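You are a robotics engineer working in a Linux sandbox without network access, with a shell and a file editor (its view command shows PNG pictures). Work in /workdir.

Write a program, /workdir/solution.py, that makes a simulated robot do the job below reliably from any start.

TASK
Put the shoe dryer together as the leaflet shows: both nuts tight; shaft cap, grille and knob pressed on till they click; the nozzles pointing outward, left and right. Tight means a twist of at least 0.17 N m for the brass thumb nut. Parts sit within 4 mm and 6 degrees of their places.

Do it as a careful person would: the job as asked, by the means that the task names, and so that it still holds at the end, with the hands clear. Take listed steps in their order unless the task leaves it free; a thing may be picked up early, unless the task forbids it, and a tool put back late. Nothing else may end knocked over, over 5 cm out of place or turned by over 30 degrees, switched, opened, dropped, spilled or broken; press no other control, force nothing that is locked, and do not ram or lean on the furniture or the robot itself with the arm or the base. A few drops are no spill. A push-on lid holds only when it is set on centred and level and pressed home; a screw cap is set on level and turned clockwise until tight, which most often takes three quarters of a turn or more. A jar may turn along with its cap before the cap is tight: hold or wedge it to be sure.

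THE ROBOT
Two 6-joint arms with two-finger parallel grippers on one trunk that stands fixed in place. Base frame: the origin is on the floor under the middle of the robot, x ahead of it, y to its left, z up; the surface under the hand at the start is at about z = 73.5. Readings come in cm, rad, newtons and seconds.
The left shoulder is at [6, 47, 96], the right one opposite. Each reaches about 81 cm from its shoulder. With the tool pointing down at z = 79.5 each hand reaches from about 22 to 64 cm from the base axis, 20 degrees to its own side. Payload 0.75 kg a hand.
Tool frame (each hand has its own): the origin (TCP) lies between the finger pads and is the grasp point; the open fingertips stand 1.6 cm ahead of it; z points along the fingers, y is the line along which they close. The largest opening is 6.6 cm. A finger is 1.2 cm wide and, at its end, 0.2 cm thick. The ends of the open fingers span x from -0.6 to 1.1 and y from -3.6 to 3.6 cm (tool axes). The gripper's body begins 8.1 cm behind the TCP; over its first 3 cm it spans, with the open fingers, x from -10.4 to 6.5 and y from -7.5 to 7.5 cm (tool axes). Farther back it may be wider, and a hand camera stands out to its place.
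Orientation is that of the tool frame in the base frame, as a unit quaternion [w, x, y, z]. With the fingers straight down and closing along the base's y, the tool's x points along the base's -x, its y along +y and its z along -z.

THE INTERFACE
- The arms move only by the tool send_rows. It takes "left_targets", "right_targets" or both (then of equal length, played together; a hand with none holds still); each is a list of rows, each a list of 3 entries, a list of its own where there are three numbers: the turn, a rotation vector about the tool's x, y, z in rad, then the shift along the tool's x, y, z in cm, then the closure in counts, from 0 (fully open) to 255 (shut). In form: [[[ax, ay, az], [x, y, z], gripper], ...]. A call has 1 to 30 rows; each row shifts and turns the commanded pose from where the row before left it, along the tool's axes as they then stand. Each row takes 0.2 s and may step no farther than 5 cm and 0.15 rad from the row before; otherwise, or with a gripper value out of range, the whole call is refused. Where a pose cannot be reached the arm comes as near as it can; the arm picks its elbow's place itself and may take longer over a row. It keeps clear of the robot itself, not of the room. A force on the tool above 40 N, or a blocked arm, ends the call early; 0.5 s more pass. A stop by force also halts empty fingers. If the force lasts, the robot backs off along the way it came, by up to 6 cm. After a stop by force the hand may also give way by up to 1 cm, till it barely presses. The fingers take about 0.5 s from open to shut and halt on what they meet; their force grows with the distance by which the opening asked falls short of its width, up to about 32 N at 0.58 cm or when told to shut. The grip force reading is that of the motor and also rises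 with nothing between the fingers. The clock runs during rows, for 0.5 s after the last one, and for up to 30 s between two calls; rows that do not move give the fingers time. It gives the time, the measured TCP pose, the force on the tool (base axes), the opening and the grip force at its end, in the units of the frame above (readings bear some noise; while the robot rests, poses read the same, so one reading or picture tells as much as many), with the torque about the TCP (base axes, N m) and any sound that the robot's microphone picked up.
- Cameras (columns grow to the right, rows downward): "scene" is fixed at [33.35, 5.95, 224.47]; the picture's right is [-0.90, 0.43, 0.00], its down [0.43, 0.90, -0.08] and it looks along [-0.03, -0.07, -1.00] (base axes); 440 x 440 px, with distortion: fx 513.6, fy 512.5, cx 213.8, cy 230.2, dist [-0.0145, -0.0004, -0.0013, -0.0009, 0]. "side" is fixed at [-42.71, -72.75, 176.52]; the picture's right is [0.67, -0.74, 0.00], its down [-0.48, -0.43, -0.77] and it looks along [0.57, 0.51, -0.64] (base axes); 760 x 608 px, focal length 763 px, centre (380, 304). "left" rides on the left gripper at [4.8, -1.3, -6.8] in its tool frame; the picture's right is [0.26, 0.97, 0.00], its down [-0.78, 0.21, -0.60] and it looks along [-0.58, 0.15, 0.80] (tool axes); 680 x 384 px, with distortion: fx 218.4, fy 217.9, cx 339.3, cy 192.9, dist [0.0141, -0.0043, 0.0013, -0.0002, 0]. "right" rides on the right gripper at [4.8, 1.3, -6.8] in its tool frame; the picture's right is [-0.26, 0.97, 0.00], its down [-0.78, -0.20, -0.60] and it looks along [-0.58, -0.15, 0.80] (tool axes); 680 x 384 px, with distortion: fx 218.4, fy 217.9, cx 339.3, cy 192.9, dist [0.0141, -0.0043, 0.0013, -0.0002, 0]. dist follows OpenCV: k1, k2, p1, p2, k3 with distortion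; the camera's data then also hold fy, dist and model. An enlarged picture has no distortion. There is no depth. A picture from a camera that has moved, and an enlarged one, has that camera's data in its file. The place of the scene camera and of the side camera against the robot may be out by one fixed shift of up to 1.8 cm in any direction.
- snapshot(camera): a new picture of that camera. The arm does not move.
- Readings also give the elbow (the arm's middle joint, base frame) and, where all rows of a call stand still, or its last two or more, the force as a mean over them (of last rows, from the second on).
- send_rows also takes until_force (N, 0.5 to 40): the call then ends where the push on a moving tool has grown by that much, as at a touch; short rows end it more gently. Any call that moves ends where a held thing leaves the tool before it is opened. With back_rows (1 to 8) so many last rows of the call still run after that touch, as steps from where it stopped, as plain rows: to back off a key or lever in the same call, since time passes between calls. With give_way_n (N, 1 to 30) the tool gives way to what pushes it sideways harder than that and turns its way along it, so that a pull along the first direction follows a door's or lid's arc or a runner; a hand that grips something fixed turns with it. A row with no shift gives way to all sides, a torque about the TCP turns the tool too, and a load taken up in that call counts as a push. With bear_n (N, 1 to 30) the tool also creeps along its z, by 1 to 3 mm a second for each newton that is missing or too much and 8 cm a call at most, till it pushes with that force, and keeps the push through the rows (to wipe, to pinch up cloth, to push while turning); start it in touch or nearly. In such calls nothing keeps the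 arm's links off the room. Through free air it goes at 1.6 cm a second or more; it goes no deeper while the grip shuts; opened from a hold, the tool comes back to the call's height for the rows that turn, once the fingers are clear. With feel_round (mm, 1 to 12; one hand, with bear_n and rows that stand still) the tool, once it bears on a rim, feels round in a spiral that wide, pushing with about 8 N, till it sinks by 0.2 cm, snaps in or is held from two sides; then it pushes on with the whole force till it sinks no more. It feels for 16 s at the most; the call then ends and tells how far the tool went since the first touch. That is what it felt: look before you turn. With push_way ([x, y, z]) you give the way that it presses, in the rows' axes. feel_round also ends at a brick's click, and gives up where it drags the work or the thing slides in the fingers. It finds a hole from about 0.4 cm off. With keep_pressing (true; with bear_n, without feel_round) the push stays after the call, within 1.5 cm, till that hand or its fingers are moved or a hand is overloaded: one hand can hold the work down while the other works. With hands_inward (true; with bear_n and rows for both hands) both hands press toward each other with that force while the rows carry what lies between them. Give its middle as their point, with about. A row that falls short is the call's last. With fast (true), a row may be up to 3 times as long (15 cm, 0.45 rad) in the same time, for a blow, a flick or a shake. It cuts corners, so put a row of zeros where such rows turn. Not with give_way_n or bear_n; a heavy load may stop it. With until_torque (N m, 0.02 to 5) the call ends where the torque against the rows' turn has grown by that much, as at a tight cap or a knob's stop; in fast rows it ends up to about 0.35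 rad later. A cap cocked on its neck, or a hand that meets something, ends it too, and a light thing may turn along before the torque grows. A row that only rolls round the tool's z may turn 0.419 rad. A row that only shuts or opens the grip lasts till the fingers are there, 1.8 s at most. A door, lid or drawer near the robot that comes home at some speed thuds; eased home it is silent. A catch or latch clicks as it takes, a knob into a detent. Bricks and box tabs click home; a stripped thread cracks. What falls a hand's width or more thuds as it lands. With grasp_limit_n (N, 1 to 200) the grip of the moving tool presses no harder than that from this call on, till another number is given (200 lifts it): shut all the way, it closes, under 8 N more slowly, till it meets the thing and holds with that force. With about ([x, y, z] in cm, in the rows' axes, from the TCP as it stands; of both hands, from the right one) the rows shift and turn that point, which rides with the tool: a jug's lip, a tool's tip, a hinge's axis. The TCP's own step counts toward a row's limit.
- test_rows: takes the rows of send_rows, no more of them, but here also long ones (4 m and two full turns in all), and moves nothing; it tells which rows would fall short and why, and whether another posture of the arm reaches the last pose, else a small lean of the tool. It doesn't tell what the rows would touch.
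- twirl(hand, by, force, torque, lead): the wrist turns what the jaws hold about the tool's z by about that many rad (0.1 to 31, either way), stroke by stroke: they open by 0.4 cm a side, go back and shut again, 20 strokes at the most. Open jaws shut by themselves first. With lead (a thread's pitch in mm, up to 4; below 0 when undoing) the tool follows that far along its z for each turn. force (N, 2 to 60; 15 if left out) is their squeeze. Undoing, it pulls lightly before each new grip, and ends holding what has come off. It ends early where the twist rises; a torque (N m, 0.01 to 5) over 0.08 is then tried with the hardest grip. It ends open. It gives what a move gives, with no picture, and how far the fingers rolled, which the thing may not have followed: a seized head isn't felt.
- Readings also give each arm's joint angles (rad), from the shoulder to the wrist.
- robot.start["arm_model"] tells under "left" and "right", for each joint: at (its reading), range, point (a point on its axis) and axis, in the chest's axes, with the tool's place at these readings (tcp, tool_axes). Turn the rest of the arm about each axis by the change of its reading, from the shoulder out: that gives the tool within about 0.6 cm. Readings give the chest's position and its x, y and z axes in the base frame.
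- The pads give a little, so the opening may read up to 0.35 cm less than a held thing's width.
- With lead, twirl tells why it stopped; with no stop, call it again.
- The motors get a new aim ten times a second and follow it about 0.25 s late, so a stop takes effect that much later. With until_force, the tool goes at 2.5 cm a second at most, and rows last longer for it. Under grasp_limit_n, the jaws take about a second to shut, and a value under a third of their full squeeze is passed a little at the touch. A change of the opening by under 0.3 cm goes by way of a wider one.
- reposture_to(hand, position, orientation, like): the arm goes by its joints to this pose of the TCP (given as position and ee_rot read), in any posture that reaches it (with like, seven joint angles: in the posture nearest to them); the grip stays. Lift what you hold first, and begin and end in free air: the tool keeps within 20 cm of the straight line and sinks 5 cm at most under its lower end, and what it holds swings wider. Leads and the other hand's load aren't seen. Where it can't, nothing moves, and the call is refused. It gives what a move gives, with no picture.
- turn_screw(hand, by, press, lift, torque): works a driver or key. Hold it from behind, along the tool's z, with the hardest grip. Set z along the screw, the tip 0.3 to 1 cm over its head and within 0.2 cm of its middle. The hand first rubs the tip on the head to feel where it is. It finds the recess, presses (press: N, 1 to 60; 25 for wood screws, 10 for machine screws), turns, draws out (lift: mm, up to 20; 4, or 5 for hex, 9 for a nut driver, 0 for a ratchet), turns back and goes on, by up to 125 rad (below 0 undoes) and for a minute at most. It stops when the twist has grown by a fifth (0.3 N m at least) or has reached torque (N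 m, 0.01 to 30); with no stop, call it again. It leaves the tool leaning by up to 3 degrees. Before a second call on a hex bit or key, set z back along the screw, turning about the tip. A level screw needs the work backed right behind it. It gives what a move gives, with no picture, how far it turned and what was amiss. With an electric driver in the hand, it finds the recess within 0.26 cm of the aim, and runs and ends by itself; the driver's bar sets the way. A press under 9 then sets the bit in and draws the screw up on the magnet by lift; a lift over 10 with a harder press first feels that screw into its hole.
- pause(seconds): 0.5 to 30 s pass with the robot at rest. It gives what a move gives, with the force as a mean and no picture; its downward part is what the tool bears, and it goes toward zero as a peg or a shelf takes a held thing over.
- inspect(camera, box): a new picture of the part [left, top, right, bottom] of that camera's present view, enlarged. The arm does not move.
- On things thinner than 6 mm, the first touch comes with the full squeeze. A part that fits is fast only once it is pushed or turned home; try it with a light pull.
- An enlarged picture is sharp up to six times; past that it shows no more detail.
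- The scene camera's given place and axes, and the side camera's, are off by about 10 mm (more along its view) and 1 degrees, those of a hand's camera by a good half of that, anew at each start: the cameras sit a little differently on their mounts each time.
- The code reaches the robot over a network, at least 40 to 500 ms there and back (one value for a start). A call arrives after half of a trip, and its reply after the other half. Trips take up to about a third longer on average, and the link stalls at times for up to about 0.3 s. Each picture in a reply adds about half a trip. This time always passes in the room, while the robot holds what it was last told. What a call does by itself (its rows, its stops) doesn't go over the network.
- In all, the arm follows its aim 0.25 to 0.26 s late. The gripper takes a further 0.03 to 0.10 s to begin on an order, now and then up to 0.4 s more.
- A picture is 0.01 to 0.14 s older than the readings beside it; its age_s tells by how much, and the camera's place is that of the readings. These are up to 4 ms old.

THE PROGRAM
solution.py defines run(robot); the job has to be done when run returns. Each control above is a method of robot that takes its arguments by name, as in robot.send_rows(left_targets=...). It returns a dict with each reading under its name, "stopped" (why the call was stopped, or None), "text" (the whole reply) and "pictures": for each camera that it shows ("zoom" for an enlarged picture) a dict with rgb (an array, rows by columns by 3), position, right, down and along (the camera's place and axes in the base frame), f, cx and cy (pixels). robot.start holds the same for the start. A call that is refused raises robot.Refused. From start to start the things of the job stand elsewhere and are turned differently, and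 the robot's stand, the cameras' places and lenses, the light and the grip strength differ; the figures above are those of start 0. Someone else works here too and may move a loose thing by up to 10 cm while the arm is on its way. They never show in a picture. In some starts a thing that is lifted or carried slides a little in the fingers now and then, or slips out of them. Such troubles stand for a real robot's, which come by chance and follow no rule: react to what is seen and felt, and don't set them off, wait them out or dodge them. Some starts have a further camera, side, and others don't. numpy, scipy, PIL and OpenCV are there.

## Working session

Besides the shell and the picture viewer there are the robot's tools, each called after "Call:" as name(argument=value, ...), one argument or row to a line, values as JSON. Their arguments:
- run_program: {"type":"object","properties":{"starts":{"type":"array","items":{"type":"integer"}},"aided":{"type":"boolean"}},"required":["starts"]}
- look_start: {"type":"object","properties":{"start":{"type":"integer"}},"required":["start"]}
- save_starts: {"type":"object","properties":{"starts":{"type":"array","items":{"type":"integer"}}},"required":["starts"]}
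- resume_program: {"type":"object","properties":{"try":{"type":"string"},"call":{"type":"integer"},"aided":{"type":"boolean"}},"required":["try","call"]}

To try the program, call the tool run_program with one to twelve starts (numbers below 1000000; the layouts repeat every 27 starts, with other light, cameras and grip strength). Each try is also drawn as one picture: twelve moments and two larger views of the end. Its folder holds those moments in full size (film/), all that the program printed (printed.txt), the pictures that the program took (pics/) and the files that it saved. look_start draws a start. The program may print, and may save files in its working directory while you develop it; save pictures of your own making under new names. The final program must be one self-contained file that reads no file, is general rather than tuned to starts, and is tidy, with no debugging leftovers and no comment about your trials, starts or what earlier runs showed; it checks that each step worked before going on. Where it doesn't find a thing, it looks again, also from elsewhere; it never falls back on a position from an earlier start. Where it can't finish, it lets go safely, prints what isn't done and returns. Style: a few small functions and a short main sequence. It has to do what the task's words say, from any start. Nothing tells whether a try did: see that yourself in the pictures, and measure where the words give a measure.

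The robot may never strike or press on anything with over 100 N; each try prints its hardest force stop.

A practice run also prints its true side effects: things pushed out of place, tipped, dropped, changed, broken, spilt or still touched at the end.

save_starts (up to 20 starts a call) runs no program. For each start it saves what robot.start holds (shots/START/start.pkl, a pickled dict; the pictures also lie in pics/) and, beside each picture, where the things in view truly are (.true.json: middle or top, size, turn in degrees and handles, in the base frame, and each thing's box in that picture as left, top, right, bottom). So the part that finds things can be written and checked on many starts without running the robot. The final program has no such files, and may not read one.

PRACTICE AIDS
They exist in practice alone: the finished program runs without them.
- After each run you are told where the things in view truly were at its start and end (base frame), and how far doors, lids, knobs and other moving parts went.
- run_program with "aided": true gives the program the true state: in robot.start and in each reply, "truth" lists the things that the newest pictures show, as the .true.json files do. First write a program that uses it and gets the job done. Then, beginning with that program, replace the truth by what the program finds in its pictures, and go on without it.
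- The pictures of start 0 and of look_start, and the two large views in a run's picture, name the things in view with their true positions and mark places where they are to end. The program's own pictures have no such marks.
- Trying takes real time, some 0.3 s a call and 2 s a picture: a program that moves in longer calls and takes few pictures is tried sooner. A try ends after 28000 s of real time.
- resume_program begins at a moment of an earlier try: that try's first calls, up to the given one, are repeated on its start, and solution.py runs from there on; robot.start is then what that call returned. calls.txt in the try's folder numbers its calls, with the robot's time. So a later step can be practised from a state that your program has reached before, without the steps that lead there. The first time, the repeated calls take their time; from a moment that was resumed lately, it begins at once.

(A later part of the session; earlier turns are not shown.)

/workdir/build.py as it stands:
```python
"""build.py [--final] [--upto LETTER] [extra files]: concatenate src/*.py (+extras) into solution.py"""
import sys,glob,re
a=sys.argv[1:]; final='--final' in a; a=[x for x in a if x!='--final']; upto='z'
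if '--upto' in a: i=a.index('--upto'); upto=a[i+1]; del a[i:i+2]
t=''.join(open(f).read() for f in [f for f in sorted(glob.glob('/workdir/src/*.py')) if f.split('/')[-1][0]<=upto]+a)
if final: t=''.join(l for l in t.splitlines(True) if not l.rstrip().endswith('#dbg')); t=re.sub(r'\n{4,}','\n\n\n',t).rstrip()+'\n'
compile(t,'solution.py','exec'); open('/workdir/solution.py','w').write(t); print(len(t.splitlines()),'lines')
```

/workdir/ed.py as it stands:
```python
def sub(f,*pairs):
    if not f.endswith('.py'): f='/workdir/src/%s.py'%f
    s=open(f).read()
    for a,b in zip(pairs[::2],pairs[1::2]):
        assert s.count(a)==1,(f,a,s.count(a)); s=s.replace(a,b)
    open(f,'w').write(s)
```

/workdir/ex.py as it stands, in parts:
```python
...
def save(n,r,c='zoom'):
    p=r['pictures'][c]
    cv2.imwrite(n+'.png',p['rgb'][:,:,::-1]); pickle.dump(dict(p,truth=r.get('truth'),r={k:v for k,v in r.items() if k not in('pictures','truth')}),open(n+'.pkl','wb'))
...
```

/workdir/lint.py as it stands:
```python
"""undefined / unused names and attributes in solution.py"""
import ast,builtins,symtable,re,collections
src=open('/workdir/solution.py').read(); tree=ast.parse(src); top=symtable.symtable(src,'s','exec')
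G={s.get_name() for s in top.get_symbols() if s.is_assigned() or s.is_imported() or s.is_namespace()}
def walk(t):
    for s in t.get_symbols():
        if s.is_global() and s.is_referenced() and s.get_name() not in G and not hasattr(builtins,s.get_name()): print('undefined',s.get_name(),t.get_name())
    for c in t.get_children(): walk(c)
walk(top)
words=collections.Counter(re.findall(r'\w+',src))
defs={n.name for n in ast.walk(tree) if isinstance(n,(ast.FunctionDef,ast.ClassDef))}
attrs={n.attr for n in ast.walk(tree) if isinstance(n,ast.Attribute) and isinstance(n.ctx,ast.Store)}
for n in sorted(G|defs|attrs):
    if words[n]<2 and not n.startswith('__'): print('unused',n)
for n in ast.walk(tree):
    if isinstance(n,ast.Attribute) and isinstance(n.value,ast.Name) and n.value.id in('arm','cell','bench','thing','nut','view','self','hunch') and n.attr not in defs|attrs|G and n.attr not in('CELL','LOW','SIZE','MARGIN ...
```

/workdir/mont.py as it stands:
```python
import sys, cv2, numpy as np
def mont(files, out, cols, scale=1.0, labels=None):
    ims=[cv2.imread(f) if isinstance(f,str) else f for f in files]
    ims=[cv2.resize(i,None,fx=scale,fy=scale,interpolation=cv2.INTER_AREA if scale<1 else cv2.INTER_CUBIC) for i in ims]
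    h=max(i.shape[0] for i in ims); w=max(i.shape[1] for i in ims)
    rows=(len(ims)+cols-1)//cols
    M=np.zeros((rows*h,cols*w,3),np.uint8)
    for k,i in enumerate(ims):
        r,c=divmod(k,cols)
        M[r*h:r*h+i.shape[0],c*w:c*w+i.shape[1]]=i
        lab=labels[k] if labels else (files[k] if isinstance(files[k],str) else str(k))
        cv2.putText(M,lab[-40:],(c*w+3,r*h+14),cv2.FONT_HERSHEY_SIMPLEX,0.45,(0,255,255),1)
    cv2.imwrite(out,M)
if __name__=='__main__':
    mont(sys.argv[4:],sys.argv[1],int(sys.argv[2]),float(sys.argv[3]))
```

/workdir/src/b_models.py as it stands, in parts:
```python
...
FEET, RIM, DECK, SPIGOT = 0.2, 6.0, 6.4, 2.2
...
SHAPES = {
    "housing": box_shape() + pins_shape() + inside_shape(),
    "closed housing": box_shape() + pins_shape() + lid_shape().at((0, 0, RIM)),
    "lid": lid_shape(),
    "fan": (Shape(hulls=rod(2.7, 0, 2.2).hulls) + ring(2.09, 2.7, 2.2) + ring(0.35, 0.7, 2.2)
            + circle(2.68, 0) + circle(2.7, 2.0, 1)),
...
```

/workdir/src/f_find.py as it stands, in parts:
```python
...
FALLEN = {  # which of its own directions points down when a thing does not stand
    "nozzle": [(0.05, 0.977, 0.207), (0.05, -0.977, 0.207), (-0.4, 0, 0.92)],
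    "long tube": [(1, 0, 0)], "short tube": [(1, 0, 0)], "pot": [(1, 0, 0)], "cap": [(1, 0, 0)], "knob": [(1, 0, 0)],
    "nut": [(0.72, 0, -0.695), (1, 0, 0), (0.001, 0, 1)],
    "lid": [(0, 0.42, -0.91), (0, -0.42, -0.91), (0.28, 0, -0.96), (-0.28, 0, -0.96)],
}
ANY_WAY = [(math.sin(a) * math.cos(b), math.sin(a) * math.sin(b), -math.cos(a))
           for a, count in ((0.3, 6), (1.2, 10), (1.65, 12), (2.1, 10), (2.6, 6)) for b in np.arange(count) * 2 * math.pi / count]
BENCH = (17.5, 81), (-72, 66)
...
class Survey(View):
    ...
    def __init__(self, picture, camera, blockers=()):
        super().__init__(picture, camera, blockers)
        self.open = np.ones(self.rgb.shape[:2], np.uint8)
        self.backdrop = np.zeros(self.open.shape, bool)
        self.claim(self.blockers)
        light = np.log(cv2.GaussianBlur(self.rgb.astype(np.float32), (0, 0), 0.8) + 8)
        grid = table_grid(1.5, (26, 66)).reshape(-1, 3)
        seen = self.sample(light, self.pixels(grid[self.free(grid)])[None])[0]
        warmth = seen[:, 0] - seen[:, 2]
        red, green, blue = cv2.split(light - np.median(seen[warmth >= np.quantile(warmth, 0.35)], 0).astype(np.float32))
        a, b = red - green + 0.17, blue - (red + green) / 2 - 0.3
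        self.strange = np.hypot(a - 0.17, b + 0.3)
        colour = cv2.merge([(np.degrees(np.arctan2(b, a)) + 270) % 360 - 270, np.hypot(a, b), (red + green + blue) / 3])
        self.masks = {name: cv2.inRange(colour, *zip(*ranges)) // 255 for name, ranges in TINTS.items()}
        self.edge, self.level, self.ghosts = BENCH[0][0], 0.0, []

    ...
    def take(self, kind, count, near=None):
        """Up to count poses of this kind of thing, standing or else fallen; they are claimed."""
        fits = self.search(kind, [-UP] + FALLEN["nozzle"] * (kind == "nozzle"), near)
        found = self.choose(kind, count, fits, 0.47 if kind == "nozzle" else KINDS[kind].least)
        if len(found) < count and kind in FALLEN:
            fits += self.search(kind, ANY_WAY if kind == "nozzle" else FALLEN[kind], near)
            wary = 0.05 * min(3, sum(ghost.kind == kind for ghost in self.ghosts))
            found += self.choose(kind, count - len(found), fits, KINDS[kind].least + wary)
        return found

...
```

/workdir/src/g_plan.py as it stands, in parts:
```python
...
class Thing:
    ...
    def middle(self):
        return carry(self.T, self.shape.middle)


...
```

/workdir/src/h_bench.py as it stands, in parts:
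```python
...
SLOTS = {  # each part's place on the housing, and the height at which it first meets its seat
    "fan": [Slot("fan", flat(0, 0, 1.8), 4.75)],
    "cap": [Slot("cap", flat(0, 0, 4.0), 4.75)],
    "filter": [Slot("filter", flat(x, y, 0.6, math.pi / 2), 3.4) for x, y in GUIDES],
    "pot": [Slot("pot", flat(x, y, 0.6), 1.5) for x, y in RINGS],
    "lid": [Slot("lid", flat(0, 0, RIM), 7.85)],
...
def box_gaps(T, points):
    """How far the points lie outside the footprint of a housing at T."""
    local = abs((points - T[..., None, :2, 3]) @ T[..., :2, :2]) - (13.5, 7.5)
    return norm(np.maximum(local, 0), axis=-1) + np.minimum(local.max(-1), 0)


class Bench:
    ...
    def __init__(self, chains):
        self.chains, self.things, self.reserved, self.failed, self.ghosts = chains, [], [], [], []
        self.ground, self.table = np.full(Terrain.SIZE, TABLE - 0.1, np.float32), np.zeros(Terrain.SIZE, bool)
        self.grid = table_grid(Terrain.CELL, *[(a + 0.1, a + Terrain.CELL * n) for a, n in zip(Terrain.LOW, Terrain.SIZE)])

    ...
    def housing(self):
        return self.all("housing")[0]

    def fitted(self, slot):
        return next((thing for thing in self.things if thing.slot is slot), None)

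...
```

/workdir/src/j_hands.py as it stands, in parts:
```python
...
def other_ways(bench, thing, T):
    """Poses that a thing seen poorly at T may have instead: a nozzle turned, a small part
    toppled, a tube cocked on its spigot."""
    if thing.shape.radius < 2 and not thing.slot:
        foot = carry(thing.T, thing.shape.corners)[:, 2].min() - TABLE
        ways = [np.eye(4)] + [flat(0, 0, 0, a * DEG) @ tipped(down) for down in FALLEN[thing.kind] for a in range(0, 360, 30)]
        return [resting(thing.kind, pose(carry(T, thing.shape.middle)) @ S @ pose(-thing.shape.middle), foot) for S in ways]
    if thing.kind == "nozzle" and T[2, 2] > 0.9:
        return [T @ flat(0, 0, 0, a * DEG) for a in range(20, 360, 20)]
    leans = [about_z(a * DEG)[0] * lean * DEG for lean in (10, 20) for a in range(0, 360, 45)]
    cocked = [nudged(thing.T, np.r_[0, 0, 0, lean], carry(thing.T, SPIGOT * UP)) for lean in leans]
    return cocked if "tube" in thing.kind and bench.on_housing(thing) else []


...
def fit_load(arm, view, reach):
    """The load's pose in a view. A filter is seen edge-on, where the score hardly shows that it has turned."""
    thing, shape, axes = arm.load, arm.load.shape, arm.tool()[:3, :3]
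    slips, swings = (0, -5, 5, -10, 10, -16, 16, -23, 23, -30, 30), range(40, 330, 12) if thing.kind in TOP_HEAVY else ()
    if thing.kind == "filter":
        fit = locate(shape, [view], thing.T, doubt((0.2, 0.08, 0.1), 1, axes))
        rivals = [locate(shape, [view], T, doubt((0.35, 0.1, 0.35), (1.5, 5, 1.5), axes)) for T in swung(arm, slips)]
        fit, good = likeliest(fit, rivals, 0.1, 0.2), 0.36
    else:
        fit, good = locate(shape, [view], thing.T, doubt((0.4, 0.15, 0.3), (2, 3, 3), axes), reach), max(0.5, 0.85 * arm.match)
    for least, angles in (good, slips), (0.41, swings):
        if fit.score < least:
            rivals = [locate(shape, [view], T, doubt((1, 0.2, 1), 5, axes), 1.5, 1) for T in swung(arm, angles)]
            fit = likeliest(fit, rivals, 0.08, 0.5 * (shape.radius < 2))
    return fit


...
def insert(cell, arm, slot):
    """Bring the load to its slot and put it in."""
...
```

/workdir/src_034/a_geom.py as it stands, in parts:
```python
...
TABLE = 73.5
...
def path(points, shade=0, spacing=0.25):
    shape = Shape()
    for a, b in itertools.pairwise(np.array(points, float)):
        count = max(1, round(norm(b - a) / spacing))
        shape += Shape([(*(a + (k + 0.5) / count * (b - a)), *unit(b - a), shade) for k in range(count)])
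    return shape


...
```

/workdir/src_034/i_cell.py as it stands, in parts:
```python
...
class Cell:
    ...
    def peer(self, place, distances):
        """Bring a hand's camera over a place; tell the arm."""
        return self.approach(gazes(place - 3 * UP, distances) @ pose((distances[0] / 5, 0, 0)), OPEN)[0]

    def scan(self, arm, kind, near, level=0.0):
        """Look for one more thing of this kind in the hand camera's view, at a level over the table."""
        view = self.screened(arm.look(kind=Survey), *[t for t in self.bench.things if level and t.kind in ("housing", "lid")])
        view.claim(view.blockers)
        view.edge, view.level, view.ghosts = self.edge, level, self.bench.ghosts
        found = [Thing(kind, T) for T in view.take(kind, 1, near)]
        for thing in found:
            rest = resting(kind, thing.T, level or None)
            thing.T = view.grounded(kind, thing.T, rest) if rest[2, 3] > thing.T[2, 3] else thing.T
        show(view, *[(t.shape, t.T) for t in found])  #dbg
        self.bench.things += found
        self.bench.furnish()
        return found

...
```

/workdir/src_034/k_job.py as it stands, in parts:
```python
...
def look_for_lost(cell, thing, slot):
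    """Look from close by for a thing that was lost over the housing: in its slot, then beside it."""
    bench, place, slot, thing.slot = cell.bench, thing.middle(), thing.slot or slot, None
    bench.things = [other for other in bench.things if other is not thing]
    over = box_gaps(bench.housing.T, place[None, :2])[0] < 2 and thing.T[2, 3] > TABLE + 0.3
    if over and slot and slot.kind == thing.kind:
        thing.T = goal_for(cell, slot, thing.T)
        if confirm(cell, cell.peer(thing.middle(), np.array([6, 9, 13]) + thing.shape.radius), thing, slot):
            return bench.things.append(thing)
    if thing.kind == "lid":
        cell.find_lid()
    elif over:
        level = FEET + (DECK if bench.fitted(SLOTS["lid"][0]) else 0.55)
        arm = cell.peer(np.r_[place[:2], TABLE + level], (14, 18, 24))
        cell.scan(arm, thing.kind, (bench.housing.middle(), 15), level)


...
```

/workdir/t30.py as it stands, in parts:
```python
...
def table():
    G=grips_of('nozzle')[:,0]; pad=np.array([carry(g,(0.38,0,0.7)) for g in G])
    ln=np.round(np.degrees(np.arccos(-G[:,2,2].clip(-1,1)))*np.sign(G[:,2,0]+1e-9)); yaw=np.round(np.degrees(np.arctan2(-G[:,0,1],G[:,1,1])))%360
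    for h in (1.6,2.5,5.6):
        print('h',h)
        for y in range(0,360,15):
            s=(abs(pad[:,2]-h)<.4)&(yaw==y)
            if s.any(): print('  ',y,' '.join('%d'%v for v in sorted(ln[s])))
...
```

```bash
cd /workdir && cat src/g_plan.py && cat exp/inj2.py && cat exp/full.py
```

```text
# ---------------------------------------------------------------- planning grips

Grip = collections.namedtuple("Grip", "width heights depth floor aside", defaults=[0.38])
GRIPS = {  # what is pinched: its width, the heights to pinch at, how far out on the pads, the tips' lowest height
    "fan": Grip(5.4, [1.0], 0.9, 0.2),
    "cap": Grip(1.4, [0.75], 1.15, 0.25),
    "filter": Grip(0.8, [4.1], 0.8, 3.0),
    "pot": Grip(4.0, [2.9], 0.6, 1.5),
    "lid": Grip(5.1, [0.2], 1.45, 0.0),
    "nut": Grip(2.38, [1.1], 0.85, 0.25, 0.3),
    "grille": Grip(5.6, [0.95], 1.25, 0.58),
    "knob": Grip(2.4, [0.95], 1.1, 0.42),
    "long tube": Grip(3.4, [10.3, 8.0, 5.0, 11.6], 0.6, 1.0),
    "short tube": Grip(3.4, [4.6, 2.6, 5.6], 0.6, 0.8),
    "nozzle": Grip(3.44, [1.6, 2.5], 0.7, 0.25),
}
SPOUT = pose((1.9, 0, 5.6), about_y(63 * DEG))
PADS, TIPS, LENS = np.array([(0.3, 0, 1.05), (0.385, 0, 1.6), (4.8, 0, -6.8)])
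THREAD = 0.6
WALL, STUB = Grip(0.4, [5.0], 0.6, 3.0), Grip(2.6, [1.5], 0.8, 0.65)
ROUND = ("fan", "cap", "pot", "nut", "grille", "knob", "long tube", "short tube")
TIPPY = {"filter": 15, "nozzle": 6}
SNAPPING = ("cap", "grille", "knob")
TOP_HEAVY = ("nozzle", "long tube", "short tube")
DOWNWARD = about_y(math.pi)


class Thing:
    """A thing on the bench; slot is where it has been fitted, fast whether it clicked or is tight."""

    def __init__(self, kind, T):
        self.kind, self.shape, self.T = kind, SHAPES[kind], T
        self.slot, self.fast, self.turned = None, False, 0.0

    def hulls(self, T=None):
        return [hull.moved(self.T if T is None else T) for hull in self.shape.hulls]

    def middle(self):
        return carry(self.T, self.shape.middle)


class Terrain:
    """A height map of the bench, widened by growing margins, and tool poses that led to trouble."""

    CELL, LOW, SIZE = 0.2, np.array([-4, -95]), np.array([520, 950])
    MARGINS = (0, 0.2, 0.4, 0.8, 1.2, 1.8, 2.6, 3.6)

    def __init__(self, ground, hulls, failed=()):
        top, self.failed = ground.copy(), failed
        for hull in hulls:
            (i0, j0), (i1, j1) = self.cells(hull.corners.min(0)), self.cells(hull.corners.max(0)) + 1
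            xy = self.LOW + self.CELL * (np.stack(np.mgrid[i0:i1, j0:j1], -1) + 0.5)
            planes = hull.planes[hull.planes[:, 2] > 0.05]
            roof = (-(xy @ planes[:, :2].T + planes[:, 3] - 0.1 * norm(planes[:, :2], axis=1)) / planes[:, 2]).min(-1)
            covered = np.zeros(roof.shape, np.uint8)
            cv2.fillConvexPoly(covered, cv2.convexHull((self.cells(hull.corners) - (i0, j0))[:, ::-1].astype(np.int32)), 1)
            np.maximum(top[i0:i1, j0:j1], np.minimum(roof, hull.corners[:, 2].max()) * covered, out=top[i0:i1, j0:j1])
        self.levels = [top]
        for k in range(1, round(self.MARGINS[-1] / self.CELL) + 1):
            top = cv2.dilate(top, cv2.getStructuringElement(cv2.MORPH_CROSS if k % 2 else cv2.MORPH_RECT, (3, 3)))
            if round(k * self.CELL, 1) in self.MARGINS:
                self.levels.append(top)

    @classmethod
    def cells(cls, points):
        return np.clip(((points[..., :2] - cls.LOW) / cls.CELL).astype(int), 0, cls.SIZE - 1)

    def clearance(self, points):
        """The level room round each set of points; below zero where one lies in something."""
        index, z = self.cells(points) @ (self.SIZE[1], 1), points[..., 2]
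        room = np.full(points.shape[:-2], -1.0)
        for margin, level in zip(self.MARGINS, self.levels):
            room[(z > level.take(index)).all(-1)] = margin
        return room


def carry_all(poses, points):
    return points @ np.swapaxes(poses[..., :3, :3], -1, -2) + poses[..., None, :3, 3]


def opening(kind, slack=None):
    return min(OPEN, GRIPS[kind].width + (slack or (0.7 if kind == "filter" else 1.1)))


def pinch(grip, place, yaw, lean):
    """The tool's pose whose pads meet at place, leaning about the line along which they close."""
    T = pose(place, about_z(yaw) @ about_y(lean) @ DOWNWARD) @ pose((-grip.aside, 0, -grip.depth))
    return shifted(T, UP * max(0, grip.floor - carry(T, hand_points(grip.width)[:12])[:, 2].min()))


@functools.cache
def grips_of(kind):
    """Tool poses in the thing's frame: one row for each way to hold it, one column for each
    turn of the thing that makes no difference."""
    grip, shape = GRIPS[kind], SHAPES[kind]
    leans = np.array([0, 7, 15, 22, 30, 37, 44, 50, 57, 65, 75, 90]) * DEG
    places, yaws, turns = [(0, 0, z) for z in grip.heights], [0], range(0, 360, 12)
    if kind == "nozzle":
        yaws, turns = np.arange(0, 360, 15) * DEG, [0]
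    elif kind == "filter":
        turns = [0, 180]
    elif kind == "lid":
        places, yaws, turns = [(0, k * 4.93, grip.heights[0]) for k in (-1, 1)], [0, math.pi], [0]
    grips = [pinch(grip, place, yaw, lean) for place in places for yaw in yaws for lean in np.r_[leans, -leans[1:]]]
    if kind == "nut":
        grips += [pose((0, 0, 1.56), DOWNWARD) @ pinch(grip, (0, 0, 0.45), 0, lean) for lean in np.r_[leans[:-1], -leans[1:-1]]]
    elif kind == "nozzle":
        grips += [pinch(grip, places[0], yaw, a * DEG) for yaw in yaws[::2] for a in range(110, 251, 20)]
        grips += [SPOUT @ pinch(grip._replace(floor=-9), (0, 0, 0), yaw, a * DEG) for yaw in yaws for a in range(-135, 136, 15)
                  if abs(a) > 25 or math.sin(yaw) ** 2 < 0.1]
    skin = np.r_[hand_points(opening(kind, 1.8))[:48], hand_points(grip.width + 0.3)[48:]]
    if kind == "lid":
        grips += [pinch(STUB, (x, y, STUB.heights[0]), math.atan2(y, x) + k * math.pi / 2, lean * DEG)
                  for x, y in SPIGOTS for k in (-1, 1) for lean in range(-50, 51, 10)]
    else:
        grips = [G for G in grips if min(hull.gap(carry(G, skin)).min() for hull in shape.hulls) > 0.15
                 and carry(inv(G), shape.corners)[:, 2].min() > -6]
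    return np.array([[flat(0, 0, 0, a * DEG) @ G for a in turns] for G in grips])


@functools.cache
def drawbacks(kind):
    """A cost for grips that hold less surely, or that spoil the hand camera's view."""
    grips, shape = grips_of(kind), SHAPES[kind]
    if kind == "lid":
        return 2.0 * (abs(grips[..., 0, 3]) < 5)
    if "tube" in kind:
        to_lens = np.min([hull.gap(carry_all(grips, LENS[None]))[..., 0] for hull in shape.hulls], 0)
        foot = inv(grips)[..., :3, 3] - LENS
        return 0.8 * (4.6 - to_lens).clip(0) ** 2 + 9 * np.arctan2(foot[..., 0], foot[..., 2]).clip(0, 0.25)
    if kind != "nozzle":
        return 6 * (kind == "filter") * (grips[..., 2, 0] + 0.26).clip(0, 0.5)
    to_lens = norm(carry_all(inv(grips), shape.corners) - LENS, axis=-1).min(-1)
    fingers = carry_all(grips, hand_points(GRIPS[kind].width)[48:])
    to_fingers = np.min([hull.gap(fingers).min(-1) for hull in shape.hulls], 0)
    by_spout = carry_all(grips, PADS[None])[..., 0, 2] > 4.5
    return by_spout * (3 + 4 * abs(grips[..., 2, 1])) + (4.2 - to_lens).clip(0, 2) + 1.0 * (to_fingers < 0.22)


@functools.cache
def seating_costs(kind):
    """A cost for leaning grips, and for those from which a nozzle hides its seat from the camera."""
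    grips = grips_of(kind)[:, 0]
    slant = np.arccos(unit(carry_all(grips, LENS[None]))[:, 0, 2])
    return np.arccos(-grips[:, 2, 2].clip(-1, 1)) + 3 * (kind == "nozzle") * (1 - slant / (28 * DEG)).clip(0)


def rests_of(kind):
    """Attitudes in which a thing can be set down."""
    turns = [flat(0, 0, 0, a * DEG) for a in range(0, 360, 45)]
    downs = FALLEN[kind][:2] if kind in ("nozzle", "nut") else []
    return turns[:1 if kind in ROUND else None] + [T @ tipped(down) for T in turns for down in downs]


def backed(T, distance):
    return T @ pose((0, 0, -distance))


def crowding(tools, terrain, width):
    """A cost for the hand's nearness to things; infinite where it is blocked, or its way out is."""
    skin = hand_points(width)
    points = carry_all(tools, np.r_[skin, skin[skin[:, 2] < -14][::2] - (0, 0, 6)])
    points[..., 24:, 2] -= 0.4
    room = terrain.clearance(points)
    return np.where(room < 0.2, np.inf, 1.5 / (room + 0.1).clip(0.1))


def efforts(chain, tools, terrain, width):
    """What it costs to go to these tool poses; infinite where they are out of reach or blocked."""
    cost = chain.strain(tools) + 2.5 * (1 + tools[..., 2, 2]).clip(0) ** 0.5
    some = np.isfinite(cost)
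    near = tools[some]
    cost[some] += 0.4 * (chain.strain(raised(near, 3)).clip(0, 9) + chain.strain(backed(near, 5)).clip(0, 9))
    if terrain is not None:
        cost[some] += np.where(terrain.clearance(chain.forearm(near)) < 2.6, np.inf, crowding(near, terrain, width))
        for T in terrain.failed:
            unlike = ((near - T) ** 2)[:, :3, :3].sum((1, 2))
            cost[some] += 4 * np.exp(-unlike / 0.3) * (norm((near - T)[:, :3, 3], axis=1) < 7)
    return cost


def best_turns(chain, kind, T, terrain, extra=0):
    """For each grip of a thing at T: its least cost and the tool's pose for that."""
    tools = T @ grips_of(kind)
    cost = efforts(chain, tools, terrain, opening(kind)) + extra + drawbacks(kind)
    return cost.min(1), tools[np.arange(len(tools)), cost.argmin(1)]
import time
T0=time.time()
DROPS=[]
_pick=pick
def pick(cell,arm,thing):
    _pick(cell,arm,thing)
    if DROPS and DROPS[0][0]==thing.kind and thing.T[2,2]>.9:
        kind,h,lean=DROPS.pop(0); tool=arm.tool()
        Ts=np.array([raised(nudged(tool,np.r_[0,0,0,s*lean*DEG*tool[:3,1]],thing.middle()),h) for s in(1,-1)])
        arm.glide(raised(tool,h)); arm.swing(Ts[arm.chain.strain(Ts).argmin()])
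        arm.load=None; print('INJECT',kind,h,lean,thing.middle(),thing.T[:3,2])
        arm.grip(4); arm.grip(0)
        raise Trouble(f"the {kind} is not in the fingers",thing)
def tighten(cell,nut): nut.fast=True
@logged
def run(robot):
    cell=Cell(Counted(robot)); cell.start()
    for k in ('fan','cap','filter','pot','lid'): del SLOTS[k]
    DROPS.extend({0:[('nut',2,30),('nut',6,60)],1:[('nut',3,40),('nut',8,75)],2:[('nut',1,22),('nut',9,90)]}[START%3])
    try:
        d=list(DROPS)
        for slot,x in zip(SLOTS['nut'],d): DROPS[:]=[x]; fill(cell,slot)
    finally: stand_down(cell)
import time
T0=time.time(); _run=run
@logged
def run(robot): _run(Counted(robot))
```

```bash
cd /workdir && python - <<'E'
from ed import sub
sub('f_find','self.edge, self.level, self.ghosts = BENCH[0][0], 0.0, []','self.edge, self.level, self.ghosts, self.strays = BENCH[0][0], 0.0, [], ()',
'''        """Up to count poses of this kind of thing, standing or else fallen; they are claimed."""
''','''        """Up to count poses of this kind of thing, standing or else fallen; they are claimed.
        Much looks like a small part on its side, so that is looked for only if one has gone astray."""
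''',
'if len(found) < count and kind in FALLEN:','if len(found) < count and kind in FALLEN and (kind not in SMALL or kind in self.strays):',
'''ANY_WAY = [''','''SMALL = ("nut", "cap", "knob")
ANY_WAY = [''')
sub('i_cell','view.edge, view.level, view.ghosts = self.edge, level, self.bench.ghosts','view.edge, view.level, view.ghosts, view.strays = self.edge, level, self.bench.ghosts, self.bench.strays')
sub('h_bench','''        self.chains, self.things, self.reserved, self.failed, self.ghosts = chains, [], [], [], []
''','''        self.chains, self.things, self.reserved, self.failed, self.ghosts, self.strays = chains, [], [], [], [], set()
''')
sub('j_hands','if thing.shape.radius < 2 and not thing.slot:','if thing.kind in SMALL and not thing.slot:','0.5 * (shape.radius < 2))','0.5 * (thing.kind in SMALL))')
sub('k_job','''    """Look from close by for a thing that was lost over the housing: in its slot, then beside it."""
''','''    """Look from close by for a thing that was lost: in its slot, on the housing and, if it is small, on the table."""
''','''    over = box_gaps(bench.housing.T, place[None, :2])[0] < 2 and thing.T[2, 3] > TABLE + 0.3
''','''    bench.strays.add(thing.kind)
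    high = bool(thing.T[2, 3] > TABLE + 0.3)
    over = high and box_gaps(bench.housing.T, place[None, :2])[0] < 2
''','''    elif over:
        level = FEET + (DECK if bench.fitted(SLOTS["lid"][0]) else 0.55)
        arm = cell.peer(np.r_[place[:2], TABLE + level], (14, 18, 24))
        cell.scan(arm, thing.kind, (bench.housing.middle(), 15), level)
''','''    elif over or high and thing.kind in SMALL:
        level = FEET + (DECK if bench.fitted(SLOTS["lid"][0]) else 0.55)
        arm = cell.peer(np.r_[place[:2], TABLE + level * over], (14, 18, 24))
        if not (over and cell.scan(arm, thing.kind, (bench.housing.middle(), 15), level)) and thing.kind in SMALL:
            cell.scan(arm, thing.kind, (place, 15))
''')
sub('k_job','high = bool(thing.T[2, 3] > TABLE + 0.3)','high = thing.T[2, 3] > TABLE + 0.3')
E
python - <<'E'
import sys; sys.path.insert(0,'/workdir')
from dev import *
for k in ('nut','cap','knob','pot','fan'): print(k, SHAPES[k].radius)
E
cd /workdir; rm -f v/a.png; python - <<'E'
from PIL import Image
im=Image.open('runs/035_start194/o/005.jpg').crop((950,1220,1110,1320)).resize((800,500),Image.LANCZOS)
b=Image.open('runs/035_start194/pics/000_side.png')
c=Image.new('RGB',(800+b.width,max(500,b.height))); c.paste(im,(0,0)); c.paste(b,(800,0)); c.save('v/a.png')
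E
```

```text
nut 1.4228492541376265
cap 1.0259142264341596
knob 1.3768169813014366
pot 2.9
fan 2.9154759474226504
```

View /workdir/v/a.png

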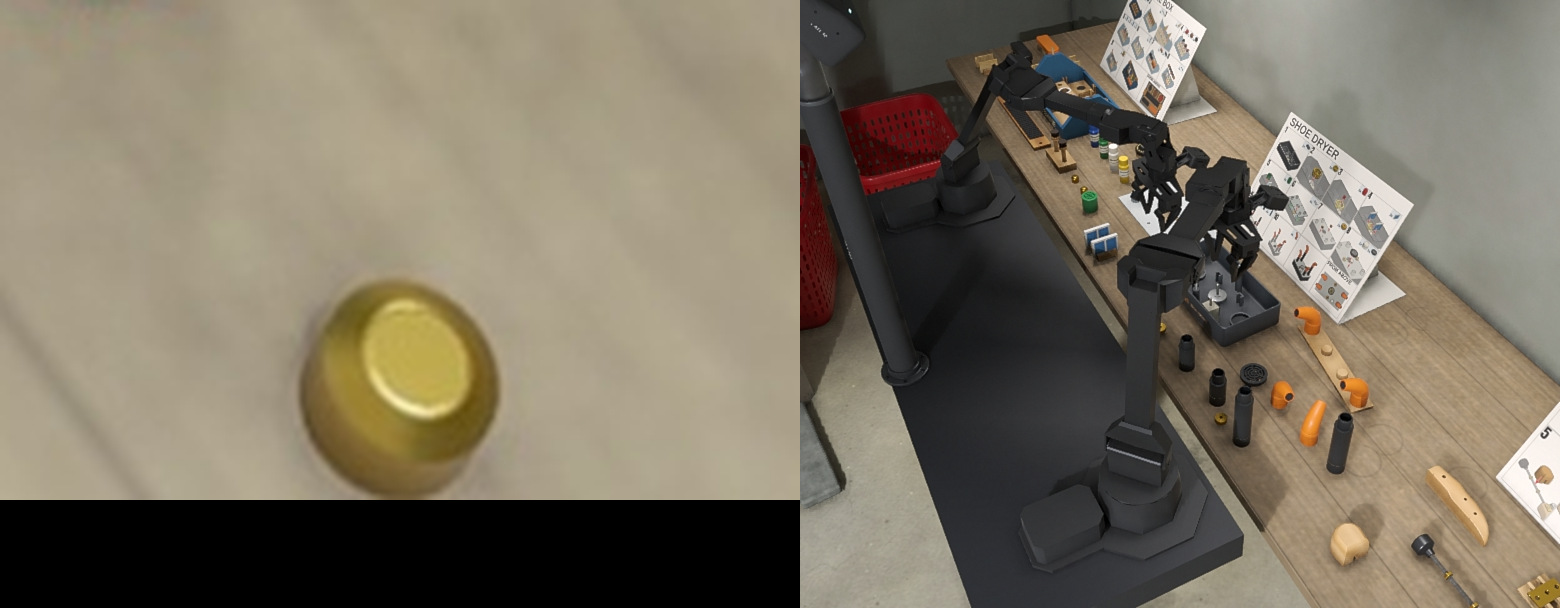

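```bash
cd /workdir && python build.py exp/common.py exp/full.py && python lint.py; rm -rf src_036; cp -r src src_036
```

```text
2638 lines
unused START
unused brief
unused restore
```

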